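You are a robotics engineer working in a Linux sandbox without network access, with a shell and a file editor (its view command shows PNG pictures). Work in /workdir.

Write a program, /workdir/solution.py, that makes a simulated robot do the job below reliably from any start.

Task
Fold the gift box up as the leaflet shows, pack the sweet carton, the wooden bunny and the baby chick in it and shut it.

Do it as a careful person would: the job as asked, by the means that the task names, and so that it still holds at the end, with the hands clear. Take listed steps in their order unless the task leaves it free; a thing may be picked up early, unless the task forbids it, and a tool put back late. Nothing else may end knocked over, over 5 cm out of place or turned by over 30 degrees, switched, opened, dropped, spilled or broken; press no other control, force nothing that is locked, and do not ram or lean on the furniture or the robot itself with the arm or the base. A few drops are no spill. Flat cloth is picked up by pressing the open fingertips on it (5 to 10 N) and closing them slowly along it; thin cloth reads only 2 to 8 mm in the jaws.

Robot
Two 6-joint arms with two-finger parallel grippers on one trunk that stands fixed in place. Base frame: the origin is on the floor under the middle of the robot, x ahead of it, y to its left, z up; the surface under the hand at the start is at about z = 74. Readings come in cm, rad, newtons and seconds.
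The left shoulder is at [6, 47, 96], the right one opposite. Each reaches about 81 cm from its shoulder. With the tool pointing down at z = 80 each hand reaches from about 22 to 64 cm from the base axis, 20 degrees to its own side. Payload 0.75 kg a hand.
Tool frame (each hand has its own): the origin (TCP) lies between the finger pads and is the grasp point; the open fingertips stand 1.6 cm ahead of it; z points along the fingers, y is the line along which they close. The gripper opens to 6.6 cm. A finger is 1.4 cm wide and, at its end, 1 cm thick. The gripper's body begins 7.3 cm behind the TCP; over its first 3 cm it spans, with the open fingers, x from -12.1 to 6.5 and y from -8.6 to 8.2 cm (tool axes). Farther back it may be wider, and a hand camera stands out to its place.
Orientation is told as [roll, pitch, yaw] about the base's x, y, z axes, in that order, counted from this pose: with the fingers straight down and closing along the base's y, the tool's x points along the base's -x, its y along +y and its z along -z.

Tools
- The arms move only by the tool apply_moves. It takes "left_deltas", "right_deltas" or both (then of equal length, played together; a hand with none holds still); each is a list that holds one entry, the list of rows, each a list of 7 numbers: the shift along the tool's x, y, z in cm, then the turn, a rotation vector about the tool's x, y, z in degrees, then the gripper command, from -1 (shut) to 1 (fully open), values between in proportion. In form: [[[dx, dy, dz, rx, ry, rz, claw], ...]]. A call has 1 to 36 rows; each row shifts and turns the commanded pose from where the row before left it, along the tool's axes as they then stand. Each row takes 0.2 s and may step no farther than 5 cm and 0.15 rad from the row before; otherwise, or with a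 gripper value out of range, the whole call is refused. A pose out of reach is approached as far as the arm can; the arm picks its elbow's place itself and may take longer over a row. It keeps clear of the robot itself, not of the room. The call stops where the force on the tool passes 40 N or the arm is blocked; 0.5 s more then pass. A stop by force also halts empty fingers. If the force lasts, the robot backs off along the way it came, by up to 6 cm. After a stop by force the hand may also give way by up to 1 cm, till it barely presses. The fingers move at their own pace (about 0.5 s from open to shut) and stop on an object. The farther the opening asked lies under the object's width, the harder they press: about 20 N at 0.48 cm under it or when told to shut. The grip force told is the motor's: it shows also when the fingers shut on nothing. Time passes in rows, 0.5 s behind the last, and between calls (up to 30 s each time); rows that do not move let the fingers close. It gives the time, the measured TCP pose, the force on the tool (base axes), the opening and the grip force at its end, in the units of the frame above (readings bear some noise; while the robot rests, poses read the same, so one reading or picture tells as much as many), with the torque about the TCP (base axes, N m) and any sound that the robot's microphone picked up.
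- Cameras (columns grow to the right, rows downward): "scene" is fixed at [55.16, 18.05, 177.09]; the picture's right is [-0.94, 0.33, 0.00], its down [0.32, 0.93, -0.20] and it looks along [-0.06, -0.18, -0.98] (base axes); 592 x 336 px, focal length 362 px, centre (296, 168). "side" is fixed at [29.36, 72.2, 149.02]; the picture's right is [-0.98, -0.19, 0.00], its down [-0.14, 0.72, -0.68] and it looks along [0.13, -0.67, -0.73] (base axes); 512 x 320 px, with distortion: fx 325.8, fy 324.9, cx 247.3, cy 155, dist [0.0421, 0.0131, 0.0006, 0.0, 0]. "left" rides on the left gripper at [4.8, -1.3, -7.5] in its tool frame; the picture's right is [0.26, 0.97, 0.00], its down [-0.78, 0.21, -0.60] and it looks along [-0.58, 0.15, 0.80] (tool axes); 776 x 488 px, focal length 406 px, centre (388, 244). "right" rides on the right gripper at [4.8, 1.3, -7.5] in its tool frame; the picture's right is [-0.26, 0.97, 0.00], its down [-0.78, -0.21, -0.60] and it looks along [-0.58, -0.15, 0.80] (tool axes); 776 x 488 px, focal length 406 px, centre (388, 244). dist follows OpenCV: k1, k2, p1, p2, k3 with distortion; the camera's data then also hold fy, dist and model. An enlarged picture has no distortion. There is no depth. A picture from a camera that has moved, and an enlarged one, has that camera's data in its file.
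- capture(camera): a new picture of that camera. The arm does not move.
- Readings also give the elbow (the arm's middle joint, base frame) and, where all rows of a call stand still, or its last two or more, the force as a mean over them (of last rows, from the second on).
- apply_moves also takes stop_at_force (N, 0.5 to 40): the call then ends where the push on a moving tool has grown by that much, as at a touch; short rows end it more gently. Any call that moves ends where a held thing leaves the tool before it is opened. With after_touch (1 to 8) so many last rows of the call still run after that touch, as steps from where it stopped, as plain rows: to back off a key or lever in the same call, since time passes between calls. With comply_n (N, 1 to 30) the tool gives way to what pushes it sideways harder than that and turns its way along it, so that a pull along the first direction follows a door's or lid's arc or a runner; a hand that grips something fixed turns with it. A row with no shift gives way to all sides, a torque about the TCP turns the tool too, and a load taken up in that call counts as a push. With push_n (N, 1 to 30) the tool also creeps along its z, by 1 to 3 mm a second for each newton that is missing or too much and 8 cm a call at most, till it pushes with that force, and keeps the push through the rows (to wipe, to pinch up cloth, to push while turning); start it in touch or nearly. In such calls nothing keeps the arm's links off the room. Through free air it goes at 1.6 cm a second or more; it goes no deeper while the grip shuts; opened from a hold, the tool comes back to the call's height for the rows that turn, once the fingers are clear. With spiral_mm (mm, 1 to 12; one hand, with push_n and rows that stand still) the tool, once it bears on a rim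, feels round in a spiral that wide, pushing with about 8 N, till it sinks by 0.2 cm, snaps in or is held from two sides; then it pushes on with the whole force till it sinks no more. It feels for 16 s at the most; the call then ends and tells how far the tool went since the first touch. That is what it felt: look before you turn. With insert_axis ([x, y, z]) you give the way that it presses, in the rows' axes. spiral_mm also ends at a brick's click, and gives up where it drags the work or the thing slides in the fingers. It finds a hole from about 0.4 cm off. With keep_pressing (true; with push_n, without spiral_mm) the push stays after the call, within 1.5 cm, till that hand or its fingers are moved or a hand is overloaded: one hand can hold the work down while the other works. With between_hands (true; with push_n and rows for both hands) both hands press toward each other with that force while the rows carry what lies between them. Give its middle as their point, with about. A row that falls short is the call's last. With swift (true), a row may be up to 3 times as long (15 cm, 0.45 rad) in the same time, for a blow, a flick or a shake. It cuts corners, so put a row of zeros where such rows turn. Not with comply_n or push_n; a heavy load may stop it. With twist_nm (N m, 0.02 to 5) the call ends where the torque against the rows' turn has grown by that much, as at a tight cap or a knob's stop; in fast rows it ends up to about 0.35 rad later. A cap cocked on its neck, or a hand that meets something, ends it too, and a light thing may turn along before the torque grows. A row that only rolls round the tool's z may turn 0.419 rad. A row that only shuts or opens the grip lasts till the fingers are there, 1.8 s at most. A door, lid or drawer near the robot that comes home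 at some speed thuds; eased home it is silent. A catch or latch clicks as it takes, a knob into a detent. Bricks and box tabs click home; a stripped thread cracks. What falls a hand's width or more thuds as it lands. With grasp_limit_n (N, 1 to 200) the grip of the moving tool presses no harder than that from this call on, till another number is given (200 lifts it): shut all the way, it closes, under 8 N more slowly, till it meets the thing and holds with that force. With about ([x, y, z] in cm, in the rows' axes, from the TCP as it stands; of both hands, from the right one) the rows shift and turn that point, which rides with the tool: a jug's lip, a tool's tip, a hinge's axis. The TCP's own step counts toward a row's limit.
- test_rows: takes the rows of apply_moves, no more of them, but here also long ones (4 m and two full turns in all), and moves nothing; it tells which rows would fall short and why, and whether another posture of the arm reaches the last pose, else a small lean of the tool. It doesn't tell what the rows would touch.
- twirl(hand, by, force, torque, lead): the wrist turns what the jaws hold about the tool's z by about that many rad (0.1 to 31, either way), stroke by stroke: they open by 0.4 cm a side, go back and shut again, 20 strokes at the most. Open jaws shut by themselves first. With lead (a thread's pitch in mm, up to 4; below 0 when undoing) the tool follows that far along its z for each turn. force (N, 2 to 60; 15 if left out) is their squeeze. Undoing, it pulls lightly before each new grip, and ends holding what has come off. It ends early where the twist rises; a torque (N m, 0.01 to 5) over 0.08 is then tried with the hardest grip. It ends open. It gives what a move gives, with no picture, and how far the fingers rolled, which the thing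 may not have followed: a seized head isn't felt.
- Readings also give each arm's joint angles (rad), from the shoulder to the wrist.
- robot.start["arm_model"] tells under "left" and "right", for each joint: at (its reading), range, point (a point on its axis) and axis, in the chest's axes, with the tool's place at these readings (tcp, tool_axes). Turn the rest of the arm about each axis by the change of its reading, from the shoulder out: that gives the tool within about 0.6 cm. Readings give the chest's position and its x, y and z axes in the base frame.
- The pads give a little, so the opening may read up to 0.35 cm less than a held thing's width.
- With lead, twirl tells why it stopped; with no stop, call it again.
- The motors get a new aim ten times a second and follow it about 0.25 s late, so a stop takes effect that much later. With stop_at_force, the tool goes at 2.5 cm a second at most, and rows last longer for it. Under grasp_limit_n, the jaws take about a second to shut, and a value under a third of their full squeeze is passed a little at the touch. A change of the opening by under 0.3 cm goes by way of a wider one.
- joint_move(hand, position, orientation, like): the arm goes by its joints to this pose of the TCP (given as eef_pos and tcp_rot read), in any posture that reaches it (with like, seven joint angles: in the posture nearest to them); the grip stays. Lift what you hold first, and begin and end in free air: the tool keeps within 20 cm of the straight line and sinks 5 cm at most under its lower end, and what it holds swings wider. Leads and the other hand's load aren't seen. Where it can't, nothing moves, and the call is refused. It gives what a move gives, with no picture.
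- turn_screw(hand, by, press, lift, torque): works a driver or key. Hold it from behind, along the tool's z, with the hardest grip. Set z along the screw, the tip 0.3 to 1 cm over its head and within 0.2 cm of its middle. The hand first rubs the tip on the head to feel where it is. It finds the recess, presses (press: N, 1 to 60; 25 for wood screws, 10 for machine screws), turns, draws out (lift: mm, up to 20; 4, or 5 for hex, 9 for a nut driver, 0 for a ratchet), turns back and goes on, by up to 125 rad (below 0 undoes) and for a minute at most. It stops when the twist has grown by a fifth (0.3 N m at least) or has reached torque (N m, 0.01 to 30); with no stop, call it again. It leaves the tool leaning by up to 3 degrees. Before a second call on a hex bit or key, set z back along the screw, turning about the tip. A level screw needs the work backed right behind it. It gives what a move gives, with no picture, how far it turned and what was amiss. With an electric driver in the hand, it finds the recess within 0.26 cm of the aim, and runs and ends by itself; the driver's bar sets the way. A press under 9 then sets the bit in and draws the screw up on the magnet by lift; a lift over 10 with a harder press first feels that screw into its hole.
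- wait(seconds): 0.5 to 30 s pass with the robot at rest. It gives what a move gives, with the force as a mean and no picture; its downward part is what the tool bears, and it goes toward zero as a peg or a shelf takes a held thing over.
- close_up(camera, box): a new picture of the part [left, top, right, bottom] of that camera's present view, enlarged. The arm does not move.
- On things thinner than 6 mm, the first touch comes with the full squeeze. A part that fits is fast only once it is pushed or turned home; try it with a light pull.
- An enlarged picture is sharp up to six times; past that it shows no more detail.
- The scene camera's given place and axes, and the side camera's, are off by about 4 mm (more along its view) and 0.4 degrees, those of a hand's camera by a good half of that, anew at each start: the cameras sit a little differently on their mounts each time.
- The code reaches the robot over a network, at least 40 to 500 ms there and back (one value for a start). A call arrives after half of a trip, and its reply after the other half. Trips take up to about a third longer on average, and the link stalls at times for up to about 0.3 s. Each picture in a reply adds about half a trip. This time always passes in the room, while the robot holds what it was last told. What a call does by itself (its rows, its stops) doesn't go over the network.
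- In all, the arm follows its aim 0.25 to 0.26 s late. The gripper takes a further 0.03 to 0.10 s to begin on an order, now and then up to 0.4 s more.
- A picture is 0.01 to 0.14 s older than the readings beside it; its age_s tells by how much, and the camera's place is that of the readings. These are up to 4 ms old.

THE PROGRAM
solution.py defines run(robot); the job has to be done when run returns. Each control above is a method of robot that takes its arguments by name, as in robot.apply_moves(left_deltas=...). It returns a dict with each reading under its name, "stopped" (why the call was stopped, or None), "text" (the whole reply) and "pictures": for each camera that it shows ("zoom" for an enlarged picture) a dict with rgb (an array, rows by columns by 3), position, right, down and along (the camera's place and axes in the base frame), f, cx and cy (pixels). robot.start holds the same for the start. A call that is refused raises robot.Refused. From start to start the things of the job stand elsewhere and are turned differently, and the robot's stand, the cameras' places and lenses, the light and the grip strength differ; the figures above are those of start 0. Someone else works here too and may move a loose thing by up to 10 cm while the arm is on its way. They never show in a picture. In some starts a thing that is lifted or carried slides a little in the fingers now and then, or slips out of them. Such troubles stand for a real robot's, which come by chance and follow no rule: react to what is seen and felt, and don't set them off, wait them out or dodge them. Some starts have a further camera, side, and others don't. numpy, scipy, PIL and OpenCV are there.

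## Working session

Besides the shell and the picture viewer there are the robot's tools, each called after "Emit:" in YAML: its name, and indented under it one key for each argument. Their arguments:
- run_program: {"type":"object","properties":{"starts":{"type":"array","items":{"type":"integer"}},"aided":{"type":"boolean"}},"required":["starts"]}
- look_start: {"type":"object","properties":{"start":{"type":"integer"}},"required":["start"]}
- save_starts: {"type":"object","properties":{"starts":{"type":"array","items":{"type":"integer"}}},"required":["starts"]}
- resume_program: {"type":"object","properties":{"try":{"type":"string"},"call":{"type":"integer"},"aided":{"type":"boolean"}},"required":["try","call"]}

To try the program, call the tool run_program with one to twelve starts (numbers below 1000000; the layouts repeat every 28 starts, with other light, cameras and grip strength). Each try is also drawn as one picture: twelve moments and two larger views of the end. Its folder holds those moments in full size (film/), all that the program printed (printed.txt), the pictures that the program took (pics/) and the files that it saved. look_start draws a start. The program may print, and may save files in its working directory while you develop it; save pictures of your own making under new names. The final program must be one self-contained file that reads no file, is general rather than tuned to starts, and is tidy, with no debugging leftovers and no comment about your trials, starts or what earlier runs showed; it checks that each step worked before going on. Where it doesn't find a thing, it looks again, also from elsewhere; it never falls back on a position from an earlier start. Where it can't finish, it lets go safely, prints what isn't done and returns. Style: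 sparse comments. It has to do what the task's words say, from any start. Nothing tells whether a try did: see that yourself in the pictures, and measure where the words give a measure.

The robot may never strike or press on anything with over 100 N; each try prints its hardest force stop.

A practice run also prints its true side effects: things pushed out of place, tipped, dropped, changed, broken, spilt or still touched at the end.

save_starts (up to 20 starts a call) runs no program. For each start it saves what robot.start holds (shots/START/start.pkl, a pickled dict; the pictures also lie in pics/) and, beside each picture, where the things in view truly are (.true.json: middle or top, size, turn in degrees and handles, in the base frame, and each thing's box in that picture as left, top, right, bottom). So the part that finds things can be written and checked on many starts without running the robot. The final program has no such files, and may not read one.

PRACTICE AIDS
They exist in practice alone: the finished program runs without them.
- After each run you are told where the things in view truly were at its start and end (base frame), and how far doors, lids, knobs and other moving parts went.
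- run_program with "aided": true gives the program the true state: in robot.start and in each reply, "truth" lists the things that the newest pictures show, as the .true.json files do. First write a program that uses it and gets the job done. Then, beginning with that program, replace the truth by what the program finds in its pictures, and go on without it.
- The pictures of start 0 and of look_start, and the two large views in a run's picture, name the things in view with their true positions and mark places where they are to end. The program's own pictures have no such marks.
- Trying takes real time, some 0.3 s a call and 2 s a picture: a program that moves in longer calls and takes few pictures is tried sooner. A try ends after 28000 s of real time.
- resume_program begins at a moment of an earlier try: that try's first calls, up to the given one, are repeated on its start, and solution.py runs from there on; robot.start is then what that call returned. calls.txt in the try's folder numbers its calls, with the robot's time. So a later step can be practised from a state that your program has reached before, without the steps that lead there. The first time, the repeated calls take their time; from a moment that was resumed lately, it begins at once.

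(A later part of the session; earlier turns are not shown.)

Emit:
run_program:
  starts: [10]
  aided: true

```text
start 10: the program ran to its end; ended at 2 s after 8 calls; force stops 0; side effects: none; picture: runs/003_start10/film.png
truly, at the start (base frame, cm): gift box middle [30.8, 11.4, 74.1], turned -59.0 degrees; sweet carton middle [40.8, -21.2, 75.5], turned -10.0 degrees; gift box inside top [31.2, 11.6, 74.2], turned -59.0 degrees; wooden bunny middle [39.8, -29.4, 75.3], turned -100.0 degrees; baby chick middle [38.0, -37.2, 76.1], turned -10.0 degrees; gift tray middle [39.4, -29.1, 74.5], turned -10.0 degrees; gift box front wall middle [23.7, 7.1, 74.1], turned to 0.0 degrees (shut 90.0, open 0.0); gift box right front ear middle [29.6, -2.4, 74.1], turned to -0.0 degrees (shut 90.0, open 0.0); gift box right outer wall middle [37.1, 1.0, 74.1], turned to -0.0 degrees (shut 90.0, open 0.0); gift box right wall top middle [38.7, -1.8, 74.1], turned to 0.0 degrees (shut 90.0, open 0.0); checked napkin middle [46.5, -60.1, 75.5]; gift box right inner wall middle [40.4, -4.5, 74.1], turned to 0.0 degrees (shut 90.0, open 0.0); gift box back wall middle [38.0, 15.7, 74.1], turned to -0.0 degrees (shut 90.0, open 0.0); gift box right back ear middle [43.6, 6.0, 74.1], turned to 0.0 degrees (shut 90.0, open 0.0); gift box left front ear middle [18.0, 16.7, 74.1], turned to -0.0 degrees (shut 90.0, open 0.0); gift box left outer wall middle [24.6, 21.7, 74.1], turned to -0.0 degrees (shut 90.0, open 0.0)
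truly, at the end (base frame, cm): gift box middle [30.8, 11.4, 74.1], turned -59.0 degrees; sweet carton middle [40.8, -21.2, 75.5], turned -10.0 degrees; gift box inside top [31.2, 11.6, 74.2], turned -59.0 degrees; wooden bunny middle [39.8, -29.4, 75.3], turned -100.0 degrees; baby chick middle [38.0, -37.2, 76.1], turned -10.0 degrees; gift tray middle [39.4, -29.1, 74.5], turned -10.0 degrees; gift box front wall middle [23.7, 7.1, 74.1], turned to 0.0 degrees (shut 90.0, open 0.0); gift box right front ear middle [29.6, -2.4, 74.1], turned to -0.0 degrees (shut 90.0, open 0.0); gift box right outer wall middle [37.1, 1.0, 74.1], turned to -0.0 degrees (shut 90.0, open 0.0); gift box right wall top middle [38.7, -1.8, 74.1], turned to 0.0 degrees (shut 90.0, open 0.0); checked napkin middle [46.5, -60.1, 75.5]; gift box right inner wall middle [40.4, -4.5, 74.1], turned to 0.0 degrees (shut 90.0, open 0.0); gift box back wall middle [38.0, 15.7, 74.1], turned to -0.0 degrees (shut 90.0, open 0.0); gift box right back ear middle [43.6, 6.0, 74.1], turned to 0.0 degrees (shut 90.0, open 0.0); gift box left front ear middle [18.0, 16.7, 74.1], turned to -0.0 degrees (shut 90.0, open 0.0); gift box left outer wall middle [24.6, 21.7, 74.1], turned to -0.0 degrees (shut 90.0, open 0.0)
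truly, parts that move: gift box front wall turns from 90 (shut) to 0 (open) degrees: 0 at the start, 0 to 0 on the way, 0 at the end; gift box right front ear turns from 90 (shut) to 0 (open) degrees: -0 at the start, -0 to -0 on the way, -0 at the end; gift box right outer wall turns from 90 (shut) to 0 (open) degrees: -0 at the start, -0 to -0 on the way, -0 at the end; gift box right wall top turns from 90 (shut) to 0 (open) degrees: 0 at the start, 0 to 0 on the way, 0 at the end; gift box right inner wall turns from 90 (shut) to 0 (open) degrees: 0 at the start, 0 to 0 on the way, 0 at the end; gift box back wall turns from 90 (shut) to 0 (open) degrees: -0 at the start, -0 to -0 on the way, -0 at the end; gift box right back ear turns from 90 (shut) to 0 (open) degrees: 0 at the start, 0 to 0 on the way, 0 at the end; gift box left front ear turns from 90 (shut) to 0 (open) degrees: -0 at the start, -0 to -0 on the way, -0 at the end
4,
77.9
]
},
{
"name": "gift tray",
"centre": [
39.4,
-29.1,
74.5
],
"size": [
13.0,
25.0,
1.0
],
"yaw": -10.0,
"tilt": 0,
"foot_top_z": [
74.0,
75.0
]
},
{
"name": "gift box front wall",
"centre": [
23.7,
7.1,
74.1
],
"moves": "turns",
"axis": [
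-0.52,
0.86,
0.0
],
"pivot": [
26.2,
8.6,
74.1
],
"now": 0.0,
"shut_open": [
90.0,
0.0
]
},
{
"name": "gift box right front ear",
"centre": [
29.6,
-2.4,
74.1
],
"handles": [
[
30.8,
-3.8,
74.1
]
],
"moves": "turns",
"axis": [
-0.86,
-0.52,
0.0
],
"pivot": [
28.2,
-0.5,
74.1
],
"now": -0.0,
"shut_open": [
90.0,
0.0
]
},
{
"name": "gift box right outer wall",
"centre": [
37.1,
1.0,
74.1
],
"moves": "turns",
"axis": [
-0.86,
-0.52,
0.0
],
"pivot": [
35.5,
3.6,
74.1
],
"now": -0.0,
"shut_open": [
90.0,
0.0
]
},
{
"name": "gift box right wall top",
"centre": [
38.7,
-1.8,
74.1
],
"moves": "turns",
"axis": [
-0.86,
-0.52,
0.0
],
"pivot": [
38.6,
-1.6,
74.1
],
"now": 0.0,
"shut_open": [
90.0,
0.0
]
},
{
"name": "checked napkin",
"centre": [
46.5,
-60.1,
75.5
],
"corners": [
[
33.2,
-60.8,
76.0
],
[
50.5,
-69.1,
74.2
],
[
53.4,
-49.0,
74.5
],
[
48.8,
-46.5,
75.3
]
],
"top_z": 79.1
},
{
"name": "gift box right inner wall",
"centre": [
40.4,
-4.5,
74.1
],
"handles": [
[
41.5,
-6.4,
74.1
]
],
"moves": "turns",
"axis": [
-0.86,
-0.52,
0.0
],
"pivot": [
38.8,
-2.0,
74.1
],
"now": 0.0,
"shut_open": [
90.0,
0.0
]
},
{
"name": "gift box back wall",
"centre": [
38.0,
15.7,
74.1
],
"moves": "turns",
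"axis": [
0.52,
-0.86,
0.0
],
"pivot": [
35.4,
14.1,
74.1
],
"now": -0.0,
"shut_open": [
90.0,
0.0
]
},
{
"name": "gift box right back ear",
"centre": [
43.6,
6.0,
74.1
],
"handles": [
[
44.2,
4.2,
74.1
]
],
"moves": "turns",
"axis": [
-0.86,
-0.52,
0.0
],
"pivot": [
42.6,
8.1,
74.1
],
"now": 0.0,
"shut_open": [
90.0,
0.0
]
},
{
"name": "gift box left front ear",
"centre": [
18.0,
16.7,
74.1
],
"handles": [
[
17.4,
18.5,
74.1
]
],
"moves": "turns",
"axis": [
0.86,
0.52,
0.0
],
"pivot": [
19.1,
14.6,
74.1
],
"now": -0.0,
"shut_open": [
90.0,
0.0
]
},
{
"name": "gift box left outer wall",
"centre": [
24.6,
21.7,
74.1
],
"moves": "turns",
"axis": [
0.86,
0.52,
0.0
],
"pivot": [
26.1,
19.1,
74.1
],
"now": -0.0,
"shut_open": [
90.0,
0.0
]
}
]
2.58 times; it has an f, cx and cy of its own
{'position': array([ -2.41,  -1.13, 209.7 ]), 'right': array([-0.1656, -0.9862,  0.    ]), 'down': array([-0.9487,  0.1593, -0.273 ]), 'along': array([ 0.2692, -0.0452, -0.962 ]), 'f': 2819.8, 'cx': 668.7, 'cy': 659.8, 'age_s': 0.115, 'rgb': (336, 592, 3)}
```

```bash
cd /workdir; ls -R runs/003_start10; cat runs/003_start10/calls.txt; python3 -c "
import cv2,numpy as np,glob
f=sorted(glob.glob('runs/003_start10/pics/*zoom*.png'));print(f)
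a=[cv2.resize(cv2.imread(x),(888,504),interpolation=cv2.INTER_CUBIC) for x in f]
cv2.imwrite('v/a.png',np.vstack([np.hstack(a[i:i+2]) for i in range(0,8,2)]))"
```

```text
runs/003_start10:
calls.txt
film
film.png
pics
printed.txt
solution.py

runs/003_start10/film:
00_0s.png
01_0s.png
02_0s.png
03_0s.png
04_0s.png
05_0s.png
06_2s.png
07_2s.png
08_2s.png
09_2s.png
10_2s.png
11_2s.png

runs/003_start10/pics:
000_left.json
000_left.png
000_right.json
000_right.png
000_scene.json
000_scene.png
000_side.json
000_side.png
001_zoom.json
001_zoom.png
002_zoom.json
002_zoom.png
003_zoom.json
003_zoom.png
004_zoom.json
004_zoom.png
005_zoom.json
005_zoom.png
006_zoom.json
006_zoom.png
007_zoom.json
007_zoom.png
008_zoom.json
008_zoom.png
1 0.2 s close_up
2 0.5 s close_up
3 0.8 s close_up
4 1.1 s close_up
5 1.4 s close_up
6 1.7 s close_up
7 2.0 s close_up
8 2.3 s close_up
['runs/003_start10/pics/001_zoom.png', 'runs/003_start10/pics/002_zoom.png', 'runs/003_start10/pics/003_zoom.png', 'runs/003_start10/pics/004_zoom.png', 'runs/003_start10/pics/005_zoom.png', 'runs/003_start10/pics/006_zoom.png', 'runs/003_start10/pics/007_zoom.png', 'runs/003_start10/pics/008_zoom.png']
```

View /workdir/v/a.png

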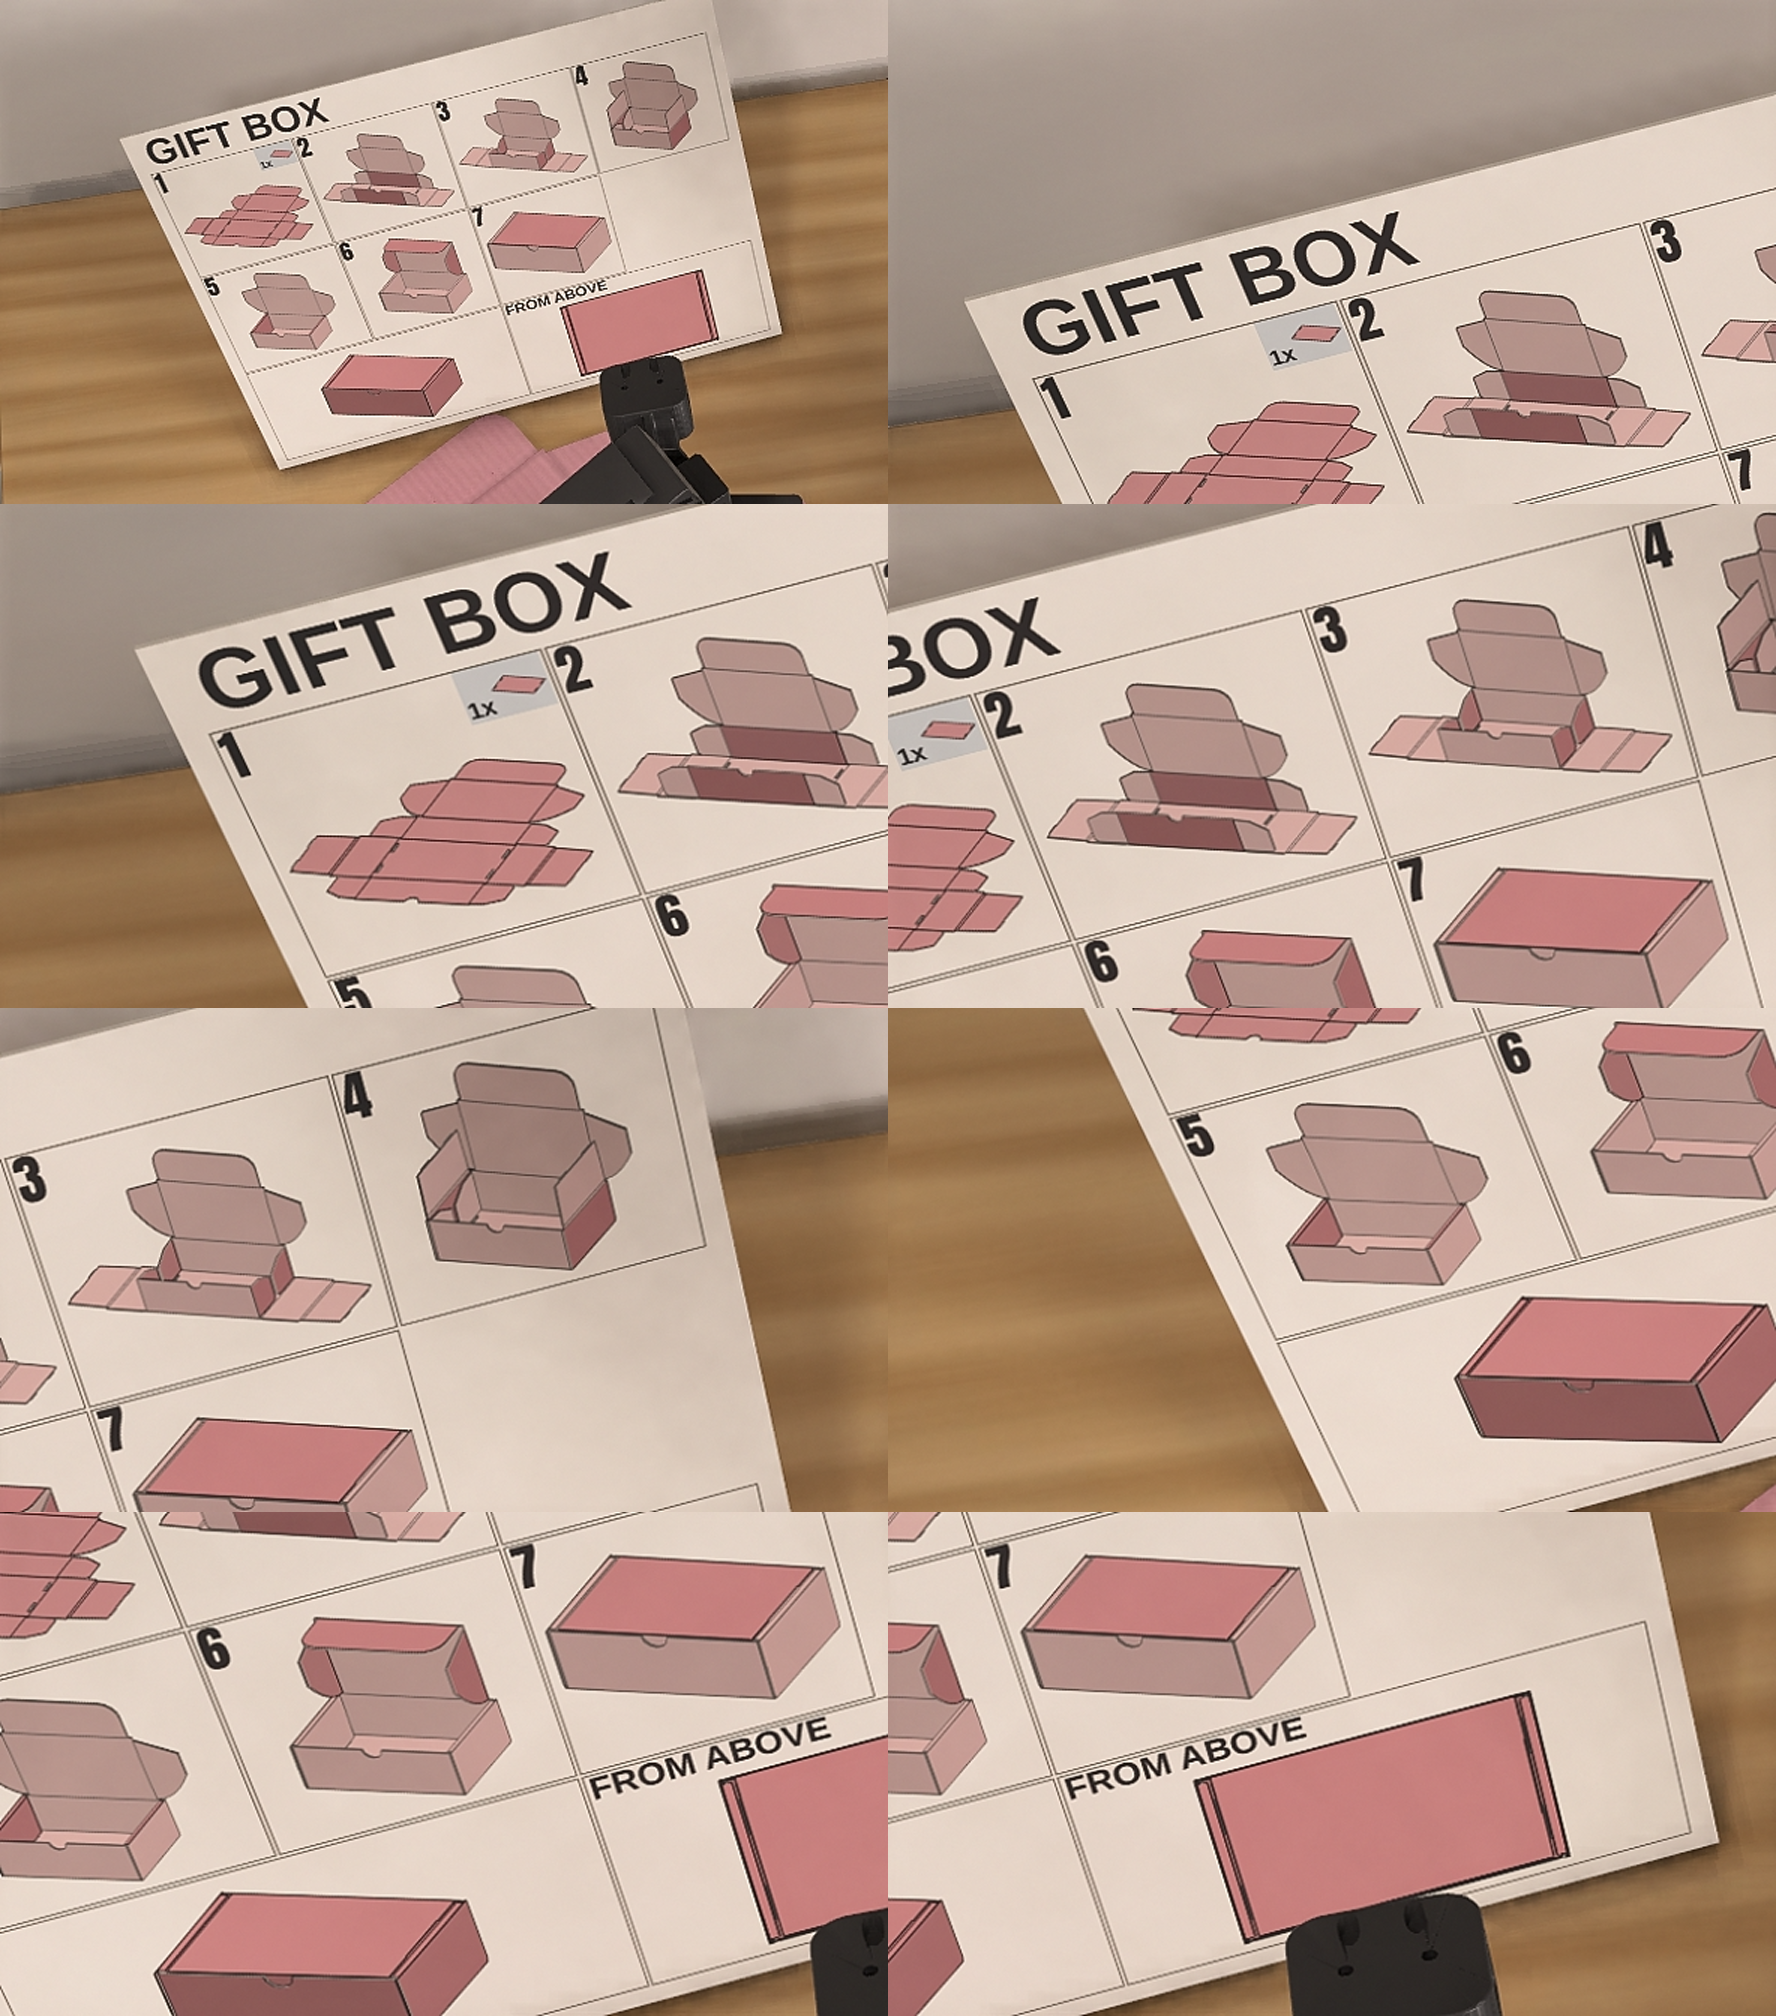

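```bash
cd /workdir; python3 -c "
import json,glob,numpy as np,collections
A=collections.defaultdict(list)
for s in range(28):
    T={}
    for f in glob.glob(f'shots/{s}/pics/*.true.json'):
        for t in json.load(open(f))['things']: T[t['name']]=t
    c=np.array(T['gift box']['centre'][:2])
    # refine yaw from far parts
    a=np.radians(T['gift box']['yaw']+90)
    R=np.array([[np.cos(a),np.sin(a)],[-np.sin(a),np.cos(a)]])
    for n,t in T.items():
        if n.startswith('gift box'):
            for k in('centre','pivot','top'):
                if k in t: A[n,k].append(R@(np.array(t[k][:2])-c))
            for i,h in enumerate(t.get('handles',[])): A[n,'h%d'%i].append(R@(np.array(h[:2])-c))
            if 'axis' in t: A[n,'axis'].append(R@np.array(t['axis'][:2])); A[n,'so'].append(t['shut_open'])
for k in sorted(A): print(k,np.round(np.mean(A[k],0),2),np.round(np.std(A[k],0),2),len(A[k]))
"
```

```text
('gift box', 'centre') [0. 0.] [0. 0.] 28
('gift box back wall', 'axis') [-0. -1.] [0. 0.] 28
('gift box back wall', 'centre') [ 8.36 -0.  ] [0.04 0.05] 28
('gift box back wall', 'pivot') [ 5.35 -0.01] [0.03 0.05] 28
('gift box back wall', 'so') [90.  0.] [0. 0.] 28
('gift box front wall', 'axis') [0. 1.] [0. 0.] 26
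('gift box front wall', 'centre') [-8.32  0.  ] [0.05 0.07] 26
('gift box front wall', 'pivot') [-5.36 -0.  ] [0.04 0.04] 26
('gift box front wall', 'so') [90.  0.] [0. 0.] 26
('gift box inside', 'top') [0.4 0. ] [0.03 0.04] 28
('gift box left back ear', 'axis') [ 1. -0.] [0.   0.01] 20
('gift box left back ear', 'centre') [ 8.18 11.19] [0.08 0.06] 20
('gift box left back ear', 'h0') [ 7.8  12.99] [0.09 0.06] 20
('gift box left back ear', 'pivot') [8.4  8.85] [0.07 0.06] 20
('gift box left back ear', 'so') [90.  0.] [0. 0.] 20
('gift box left front ear', 'axis') [ 1. -0.] [0. 0.] 17
('gift box left front ear', 'centre') [-8.2  11.19] [0.06 0.06] 17
('gift box left front ear', 'h0') [-7.79 13.  ] [0.07 0.05] 17
('gift box left front ear', 'pivot') [-8.41  8.85] [0.06 0.07] 17
('gift box left front ear', 'so') [90.  0.] [0. 0.] 17
('gift box left inner wall', 'axis') [1.   0.01] [0. 0.] 1
('gift box left inner wall', 'centre') [-0.14 18.49] [0. 0.] 1
('gift box left inner wall', 'h0') [-0.05 20.69] [0. 0.] 1
('gift box left inner wall', 'pivot') [-0.05 15.62] [0. 0.] 1
('gift box left inner wall', 'so') [90.  0.] [0. 0.] 1
('gift box left lid wing', 'axis') [1. 0.] [0. 0.] 5
('gift box left lid wing', 'centre') [16.68 10.53] [0.05 0.08] 5
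('gift box left lid wing', 'h0') [17.75 12.68] [0.07 0.06] 5
('gift box left lid wing', 'pivot') [16.49  8.27] [0.05 0.07] 5
('gift box left lid wing', 'so') [90.  0.] [0. 0.] 5
('gift box left outer wall', 'axis') [ 1. -0.] [0. 0.] 25
('gift box left outer wall', 'centre') [-0.02 12.1 ] [0.05 0.04] 25
('gift box left outer wall', 'pivot') [-0.01  9.08] [0.06 0.04] 25
('gift box left outer wall', 'so') [90.  0.] [0. 0.] 25
('gift box left wall top', 'axis') [1. 0.] [0. 0.] 9
('gift box left wall top', 'centre') [-0.06 15.33] [0.05 0.02] 9
('gift box left wall top', 'pivot') [-0.06 15.06] [0.05 0.03] 9
('gift box left wall top', 'so') [90.  0.] [0. 0.] 9
('gift box lid', 'axis') [-0. -1.] [0. 0.] 15
('gift box lid', 'centre') [ 1.66e+01 -1.00e-02] [0.03 0.07] 15
('gift box lid', 'pivot') [11.35 -0.02] [0.04 0.05] 15
('gift box lid', 'so') [90.  0.] [0. 0.] 15
('gift box right back ear', 'axis') [-1.  0.] [0. 0.] 27
('gift box right back ear', 'centre') [  8.18 -11.19] [0.05 0.05] 27
('gift box right back ear', 'h0') [  7.78 -12.99] [0.06 0.06] 27
('gift box right back ear', 'pivot') [ 8.39 -8.85] [0.05 0.05] 27
('gift box right back ear', 'so') [90.  0.] [0. 0.] 27
('gift box right front ear', 'axis') [-1.  0.] [0. 0.] 21
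('gift box right front ear', 'centre') [ -8.19 -11.18] [0.06 0.05] 21
('gift box right front ear', 'h0') [ -7.81 -12.99] [0.06 0.06] 21
('gift box right front ear', 'pivot') [-8.41 -8.83] [0.05 0.07] 21
('gift box right front ear', 'so') [90.  0.] [0. 0.] 21
('gift box right inner wall', 'axis') [-1.  0.] [0. 0.] 21
('gift box right inner wall', 'centre') [-1.000e-02 -1.851e+01] [0.08 0.03] 21
('gift box right inner wall', 'h0') [-1.000e-02 -2.071e+01] [0.09 0.05] 21
('gift box right inner wall', 'pivot') [ -0.03 -15.56] [0.07 0.04] 21
('gift box right inner wall', 'so') [90.  0.] [0. 0.] 21
('gift box right lid wing', 'axis') [-1.  0.] [0. 0.] 18
('gift box right lid wing', 'centre') [ 16.71 -10.5 ] [0.06 0.08] 18
('gift box right lid wing', 'h0') [ 17.76 -12.66] [0.06 0.08] 18
('gift box right lid wing', 'pivot') [16.5  -8.26] [0.05 0.07] 18
('gift box right lid wing', 'so') [90.  0.] [0. 0.] 18
('gift box right outer wall', 'axis') [-1.  0.] [0. 0.] 27
('gift box right outer wall', 'centre') [ -0.02 -12.09] [0.06 0.04] 27
('gift box right outer wall', 'pivot') [-0.01 -9.08] [0.05 0.03] 27
('gift box right outer wall', 'so') [90.  0.] [0. 0.] 27
('gift box right wall top', 'axis') [-1.  0.] [0. 0.] 23
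('gift box right wall top', 'centre') [ -0.02 -15.33] [0.08 0.04] 23
('gift box right wall top', 'pivot') [ -0.02 -15.08] [0.08 0.04] 23
('gift box right wall top', 'so') [90.  0.] [0. 0.] 23
('gift box tuck flap', 'axis') [-0. -1.] [0. 0.] 5
('gift box tuck flap', 'centre') [2.453e+01 2.000e-02] [0.03 0.11] 5
('gift box tuck flap', 'h0') [ 2.644e+01 -1.000e-02] [0.04 0.09] 5
('gift box tuck flap', 'pivot') [21.83 -0.  ] [0.01 0.11] 5
('gift box tuck flap', 'so') [90.  0.] [0. 0.] 5
```

```bash
cd /workdir; cat > lib0.py <<'EOF'
import numpy as np, json
from scipy.spatial.transform import Rotation as Rot
R0=np.diag([-1.,1,-1])
def rot_of(rpy): return Rot.from_euler('xyz',rpy).as_matrix()@R0
EOF
cat > solution.py <<'EOF'
import numpy as np, json, time
from scipy.spatial.transform import Rotation as Rot
R0=np.diag([-1.,1,-1])
def rot_of(rpy): return Rot.from_euler('xyz',rpy).as_matrix()@R0
def rows(p,R,p1,R1,g):
    rv=Rot.from_matrix(R.T@R1).as_rotvec()
    n=int(max(1,np.ceil(np.linalg.norm(p1-p)/4),np.ceil(np.linalg.norm(rv)/.14)))
    out=[]
    for i in range(n):
        Ri=R@Rot.from_rotvec(rv*i/n).as_matrix()
        out.append([*map(float,Ri.T@(p1-p)/n),*map(float,np.degrees(rv/n)),g])
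    return out
def run(robot):
    r=robot.start
    def go(h,p1,rpy,g=1):
        nonlocal r
        t=time.time()
        r=robot.apply_moves(**{h+'_deltas':[rows(np.array(r[h+'_eef_pos']),rot_of(r[h+'_tcp_rot']),np.array(p1,float),rot_of(rpy),g)]})
        print(time.time()-t,r['text'],list(r['pictures']),list(r))
    go('left',[30,40,105],[0,0,0])
    go('right',[30,-30,105],[0,0,0])
    t=time.time()
    r2=robot.close_up(camera='scene',box=[250,135,430,336]);print(time.time()-t,r2['text'])
    r2=robot.capture(camera='scene');print(time.time()-t,r2['text'])
    go('left',[20,21,102],[0,0,0],-1)
    go('left',[36,21,100],[0,0.4,0],-1)
EOF
```

```text
(no output)
```

Emit:
run_program:
  starts: [0]
  aided: true

```text
start 0: the program ran to its end; ended at 7 s after 6 calls; force stops 0; side effects: none; picture: runs/004_start0/film.png
truly, at the start (base frame, cm): gift box middle [36.9, 21.0, 74.1], turned -96.0 degrees; sweet carton middle [56.2, -12.0, 75.5], turned -46.0 degrees; gift box inside top [37.3, 21.0, 74.2], turned -96.0 degrees; wooden bunny middle [50.6, -18.0, 75.3], turned -136.0 degrees; baby chick middle [44.6, -23.3, 76.1], turned -46.0 degrees; gift box right inner wall middle [34.8, 2.6, 74.1], turned to 0.0 degrees (shut 90.0, open 0.0); gift box right front ear middle [27.5, 10.8, 74.1], turned to -0.0 degrees (shut 90.0, open 0.0); gift box front wall middle [28.6, 22.0, 74.1], turned to -0.0 degrees (shut 90.0, open 0.0); gift box right outer wall middle [35.5, 9.0, 74.1], turned to -0.0 degrees (shut 90.0, open 0.0); gift box right wall top middle [35.2, 5.8, 74.1], turned to 0.0 degrees (shut 90.0, open 0.0); gift tray middle [50.5, -17.6, 74.5], turned -46.0 degrees; gift box right back ear middle [43.8, 9.0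, 74.1], turned to 0.0 degrees (shut 90.0, open 0.0); gift box back wall middle [45.2, 20.1, 74.1], turned to -0.0 degrees (shut 90.0, open 0.0); gift box left front ear middle [30.0, 33.1, 74.1], turned to -0.0 degrees (shut 90.0, open 0.0); gift box left outer wall middle [38.2, 33.1, 74.1], turned to -0.0 degrees (shut 90.0, open 0.0); gift box left back ear middle [46.3, 31.2, 74.1], turned to 0.0 degrees (shut 90.0, open 0.0)
truly, at the end (base frame, cm): gift box middle [36.9, 21.0, 74.1], turned -96.0 degrees; sweet carton middle [56.2, -12.0, 75.5], turned -46.0 degrees; gift box inside top [37.3, 21.0, 74.2], turned -96.0 degrees; wooden bunny middle [50.6, -18.0, 75.3], turned -136.0 degrees; baby chick middle [44.6, -23.3, 76.1], turned -46.0 degrees; gift box front wall middle [28.6, 22.0, 74.1], turned to -0.0 degrees (shut 90.0, open 0.0); gift box back wall middle [45.2, 20.1, 74.1], turned to -0.0 degrees (shut 90.0, open 0.0); gift box right outer wall middle [35.5, 9.0, 74.1], turned to -0.0 degrees (shut 90.0, open 0.0); gift box right front ear middle [27.5, 10.8, 74.1], turned to -0.0 degrees (shut 90.0, open 0.0); gift box left outer wall middle [38.2, 33.1, 74.1], turned to -0.0 degrees (shut 90.0, open 0.0); gift box left front ear middle [30.0, 33.1, 74.1], turned to -0.0 degrees (shut 90.0, open 0.0); gift box right back ear middle [43.8, 9.0, 74.1], turned to 0.0 degrees (shut 90.0, open 0.0); gift box right wall top middle [35.2, 5.8, 74.1], turned to 0.0 degrees (shut 90.0, open 0.0); gift box left back ear middle [46.3, 31.2, 74.1], turned to 0.0 degrees (shut 90.0, open 0.0); gift box left wall top middle [38.6, 36.3, 74.1], turned to 0.0 degrees (shut 90.0, open 0.0); gift box lid middle [53.4, 19.2, 74.1], turned to -0.0 degrees (shut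 90.0, open 0.0)
truly, parts that move: gift box right inner wall turns from 90 (shut) to 0 (open) degrees: 0 at the start, 0 to 0 on the way, 0 at the end; gift box right front ear turns from 90 (shut) to 0 (open) degrees: -0 at the start, -0 to -0 on the way, -0 at the end; gift box front wall turns from 90 (shut) to 0 (open) degrees: -0 at the start, -0 to -0 on the way, -0 at the end; gift box right outer wall turns from 90 (shut) to 0 (open) degrees: -0 at the start, -0 to -0 on the way, -0 at the end; gift box right wall top turns from 90 (shut) to 0 (open) degrees: 0 at the start, 0 to 0 on the way, 0 at the end; gift box right back ear turns from 90 (shut) to 0 (open) degrees: 0 at the start, 0 to 0 on the way, 0 at the end; gift box back wall turns from 90 (shut) to 0 (open) degrees: -0 at the start, -0 to -0 on the way, -0 at the end; gift box left front ear turns from 90 (shut) to 0 (open) degrees: -0 at the start, -0 to -0 on the way, -0 at the end
tion', 'chest axes', 'truth', 'pictures']
1.2407994270324707 1.67 times; it has an f, cx and cy of its own
2.0426971912384033 taken
1.6394100189208984 time_s: 5.4
left_eef_pos: [20.22, 21.7, 102.01]
left_tcp_rot: [0.01, -0.009, 0.004]
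left_force: [-1.0, 2.2, -1.1]
left_moment: [0.03, 0.02, -0.04]
left_finger_gap: 0.0
left_finger_force: 15.2
left_joint angles: [1.066, -0.213, 0.0, 1.937, -0.012, 1.422, 1.072]
left_elbow: [5.66, 47.19, 126.78]
right_eef_pos: [30.01, -29.89, 105.0]
right_tcp_rot: [0.002, 0.003, -0.001]
right_force: [1.8, 1.7, 0.8]
right_moment: [-0.05, -0.03, -0.01]
right_finger_gap: 6.62
right_finger_force: 0.0
right_joint angles: [0.618, -0.209, 0.0, 1.833, 0.003, 1.52, 0.618]
right_elbow: [5.81, -47.4, 126.81]
left joints allow a turn about the tool's z of: [4.014, -1.92]
chest position: [-0.02, -0.01, 96.01]
chest axes: [[1.0, 0.0, 0.0], [0.0, 1.0, 0.0], [0.0, 0.0, 1.0]] [] ['stopped', 'text', 'time_s', 'left_eef_pos', 'left_tcp_rot', 'left_force', 'left_moment', 'left_finger_gap', 'left_finger_force', 'left_joint angles', 'left_elbow', 'right_eef_pos', 'right_tcp_rot', 'right_force', 'right_moment', 'right_finger_gap', 'right_finger_force', 'right_joint angles', 'right_elbow', "left joints allow a turn about the tool's z of", 'chest position', 'chest axes', 'truth', 'pictures']
1.319777488708496 time_s: 6.8
left_eef_pos: [35.55, 20.69, 99.75]
left_tcp_rot: [-0.002, 0.401, 0.002]
left_force: [-2.8, 1.1, -1.9]
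left_moment: [0.07, 0.0, 0.03]
left_finger_gap: 0.0
left_finger_force: 15.5
left_joint angles: [0.613, 0.353, 0.0, 1.353, 0.234, 1.766, 0.621]
left_elbow: [18.93, 37.93, 121.81]
right_eef_pos: [30.0, -29.91, 105.0]
right_tcp_rot: [0.002, 0.006, -0.002]
right_force: [2.3, 2.1, 0.5]
right_moment: [0.0, -0.04, -0.02]
right_finger_gap: 6.62
right_finger_force: 0.0
right_joint angles: [0.616, -0.209, 0.0, 1.834, 0.003, 1.522, 0.618]
right_elbow: [5.81, -47.4, 126.81]
left joints allow a turn about the tool's z of: [3.665, -2.443]
chest position: [-0.02, -0.01, 96.01]
chest axes: [[1.0, 0.0, 0.0], [0.0, 1.0, 0.0], [0.0, 0.0, 1.0]] [] ['stopped', 'text', 'time_s', 'left_eef_pos', 'left_tcp_rot', 'left_force', 'left_moment', 'left_finger_gap', 'left_finger_force', 'left_joint angles', 'left_elbow', 'right_eef_pos', 'right_tcp_rot', 'right_force', 'right_moment', 'right_finger_gap', 'right_finger_force', 'right_joint angles', 'right_elbow', "left joints allow a turn about the tool's z of", 'chest position', 'chest axes', 'truth', 'pictures']
```

```bash
cd /workdir; ls runs/004_start0/pics runs/004_start0/film; cat runs/004_start0/calls.txt; head -40 runs/004_start0/printed.txt; python3 -c "
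import cv2
a=cv2.imread('runs/004_start0/film.png');print(a.shape)
a=cv2.imread('runs/004_start0/film/00_0s.png');print(a.shape)"
```

```text
runs/004_start0/film:
00_0s.png
01_0s.png
02_0s.png
03_4s.png
04_4s.png
05_4s.png
06_4s.png
07_4s.png
08_4s.png
09_7s.png
10_7s.png
11_7s.png

runs/004_start0/pics:
000_left.json
000_left.png
000_right.json
000_right.png
000_scene.json
000_scene.png
000_side.json
000_side.png
003_zoom.json
003_zoom.png
004_scene.json
004_scene.png
1 1.8 s apply_moves
2 3.4 s apply_moves
3 3.5 s close_up
4 3.6 s capture
5 5.4 s apply_moves
6 6.8 s apply_moves
1.6667330265045166 time_s: 1.8
left_eef_pos: [30.02, 39.73, 104.98]
left_tcp_rot: [-0.007, 0.004, -0.002]
left_force: [2.0, -0.3, 1.1]
left_moment: [0.01, -0.03, 0.06]
left_finger_gap: 6.63
left_finger_force: 0.0
left_joint angles: [0.286, -0.356, 0.0, 1.969, 0.009, 1.531, 0.283]
left_elbow: [1.38, 48.37, 126.11]
right_eef_pos: [33.19, -11.85, 99.94]
right_tcp_rot: [-0.014, 0.012, 0.004]
right_force: [-0.7, 1.2, 0.7]
right_moment: [-0.06, 0.03, 0.0]
right_finger_gap: 6.62
right_finger_force: 0.0
right_joint angles: [0.911, 0.314, 0.0, 1.349, 0.002, 1.497, 0.906]
right_elbow: [14.94, -35.24, 122.5]
left joints allow a turn about the tool's z of: [3.316, -2.793]
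chest position: [-0.02, -0.01, 96.01]
chest axes: [[1.0, 0.0, 0.0], [0.0, 1.0, 0.0], [0.0, 0.0, 1.0]] [] ['stopped', 'text', 'time_s', 'left_eef_pos', 'left_tcp_rot', 'left_force', 'left_moment', 'left_finger_gap', 'left_finger_force', 'left_joint angles', 'left_elbow', 'right_eef_pos', 'right_tcp_rot', 'right_force', 'right_moment', 'right_finger_gap', 'right_finger_force', 'right_joint angles', 'right_elbow', "left joints allow a turn about the tool's z of", 'chest position', 'chest axes', 'truth', 'pictures']
1.2943873405456543 time_s: 3.4
left_eef_pos: [29.94, 39.73, 104.96]
left_tcp_rot: [-0.009, 0.005, -0.005]
left_force: [2.2, -1.8, 1.1]
left_moment: [0.01, -0.03, 0.05]
left_finger_gap: 6.63
left_finger_force: 0.0
left_joint angles: [0.286, -0.358, 0.0, 1.97, 0.01, 1.532, 0.281]
left_elbow: [1.38, 48.37, 126.11]
right_eef_pos: [30.08, -29.8, 105.03]
right_tcp_rot: [0.002, 0.002, -0.001]
right_force: [2.0, 0.6, 0.9]
right_moment: [0.03, -0.07, 0.0]
right_finger_gap: 6.62
right_finger_force: 0.0
right_joint angles: [0.618, -0.206, 0.0, 1.831, 0.003, 1.52, 0.62]
right_elbow: [5.81, -47.4, 126.81]
right joints allow a turn about the tool's z of: [2.443, -3.665]
chest position: [-0.02, -0.01, 96.01]
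chest axes: [[1.0, 0.0, 0.0], [0.0, 1.0, 0.0], [0.0, 0.0, 1.0]] [] ['stopped', 'text', 'time_s', 'left_eef_pos', 'left_tcp_rot', 'left_force', 'left_moment', 'left_finger_gap', 'left_finger_force', 'left_joint angles', 'left_elbow', 'right_eef_pos', 'right_tcp_rot', 'right_force', 'right_moment', 'right_finger_gap', 'right_finger_force', 'right_joint angles', 'right_elbow', "right joints allow a turn about the tool's z of", 'chest position', 'chest axes', 'truth', 'pictures']
(1000, 1280, 3)
(400, 640, 3)
```

View /workdir/runs/004_start0/film.png

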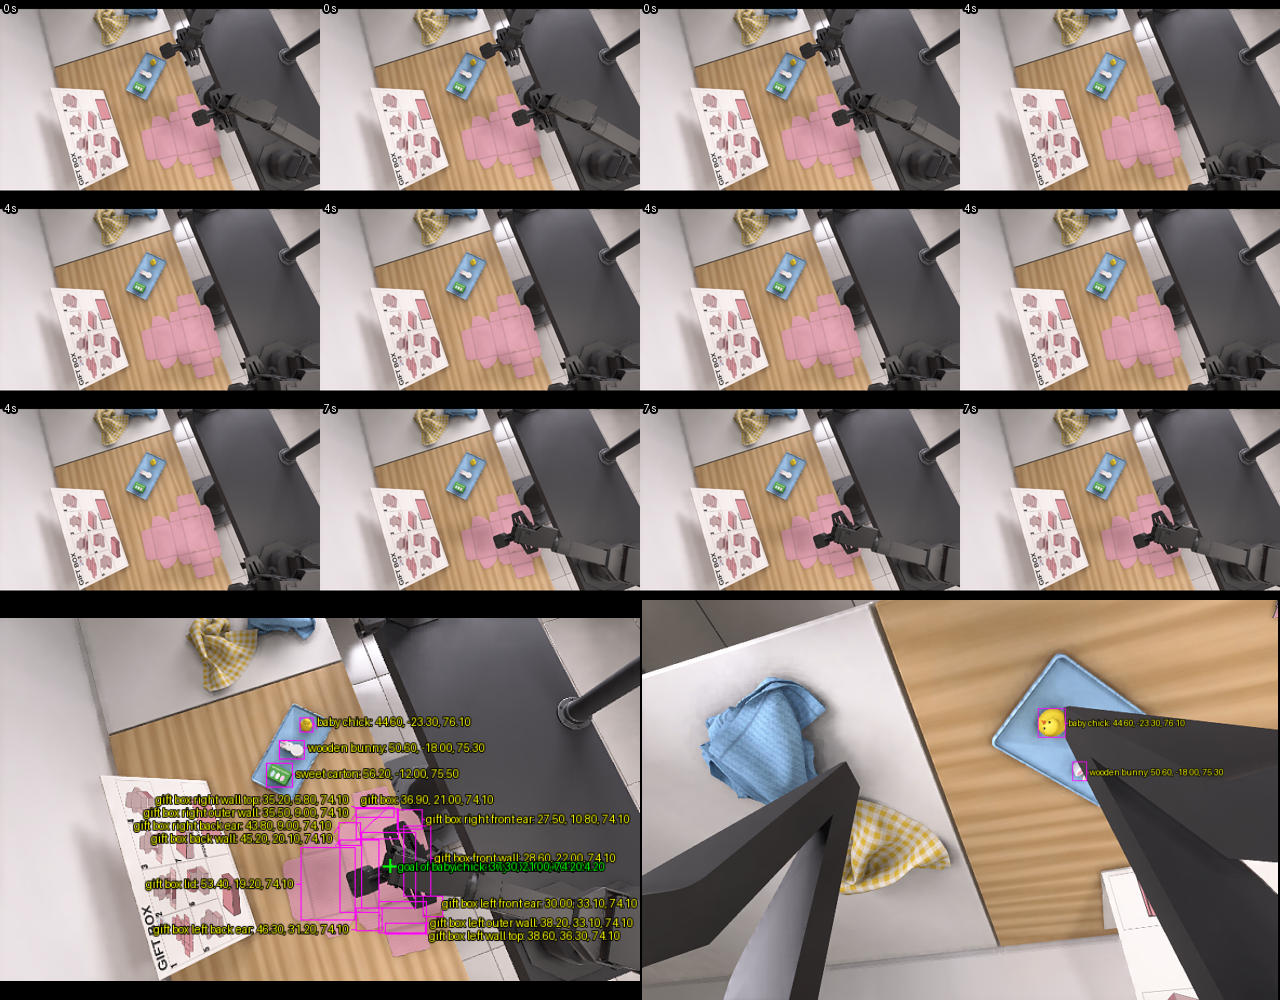

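```bash
cd /workdir; cat >> lib0.py <<'EOF'
import cv2, pickle, glob
def load(run,name):
    c=json.load(open(f'{run}/pics/{name}.json')); c={k:(np.array(v) if isinstance(v,list) else v) for k,v in c.items()}
    c['rgb']=cv2.imread(f'{run}/pics/{name}.png')[:,:,::-1].copy(); return c
def proj(c,P):
    d=np.asarray(P,float)-c['position']; z=d@c['along']
    x=d@c['right']/z; y=d@c['down']/z
    if 'dist' in c:
        k=c['dist']; r2=x*x+y*y; s=1+k[0]*r2+k[1]*r2**2+k[4]*r2**3
        x,y=x*s+2*k[2]*x*y+k[3]*(r2+2*x*x),y*s+k[2]*(r2+2*y*y)+2*k[3]*x*y
    return np.stack([c['cx']+c['f']*x,c['cy']+c.get('fy',c['f'])*y],-1)
def rect(c,o,yaw,xr,yr,ppc,z=74.2):
    xs=np.arange(xr[1],xr[0],-1/ppc); ys=np.arange(yr[1],yr[0],-1/ppc)
    X,Y=np.meshgrid(xs,ys,indexing='ij'); cs,sn=np.cos(yaw),np.sin(yaw)
    P=np.stack([o[0]+cs*X-sn*Y,o[1]+sn*X+cs*Y,X*0+z],-1)
    uv=(proj(c,P)-.5).astype(np.float32)
    return cv2.remap(c['rgb'],uv[...,0],uv[...,1],cv2.INTER_CUBIC)
def truth(s):
    T={}
    for f in glob.glob(f'shots/{s}/pics/*.true.json'):
        for t in json.load(open(f))['things']: T[t['name']]=t
    return T
def save(n,im): cv2.imwrite('v/'+n+'.png',im[:,:,::-1])
def tile(a,n):
    a=list(a)
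    while len(a)%n: a.append(a[0]*0)
    return np.vstack([np.hstack(a[i:i+n]) for i in range(0,len(a),n)])
EOF
python3 -c "
from lib0 import *
c=load('runs/004_start0','003_zoom')
im=rect(c,[36.9,21],np.radians(-6.3),[-15,30],[-24,24],25)
for x in range(-15,31,5): cv2.line(im,(0,(30-x)*25),(15,(30-x)*25),(0,0,0)); cv2.putText(im,str(x),(15,(30-x)*25),0,.5,(0,0,0))
save('a',im)
ims=[]
for s in range(28):
    c=pickle.load(open(f'shots/{s}/start.pkl','rb'))['pictures']['side']
    c2=pickle.load(open(f'shots/{s}/start.pkl','rb'))['pictures']['scene']
    im=rect(c2,[0,0],0,[5,90],[-55,65],3)
    for x in (20,30,40): cv2.line(im,(0,(90-x)*3),(30,(90-x)*3),(255,0,0))
    cv2.putText(im,str(s),(5,25),0,.7,(255,0,0),2)
    ims.append(im)
save('b',tile(ims,5))
"
```

```text
(no output)
```

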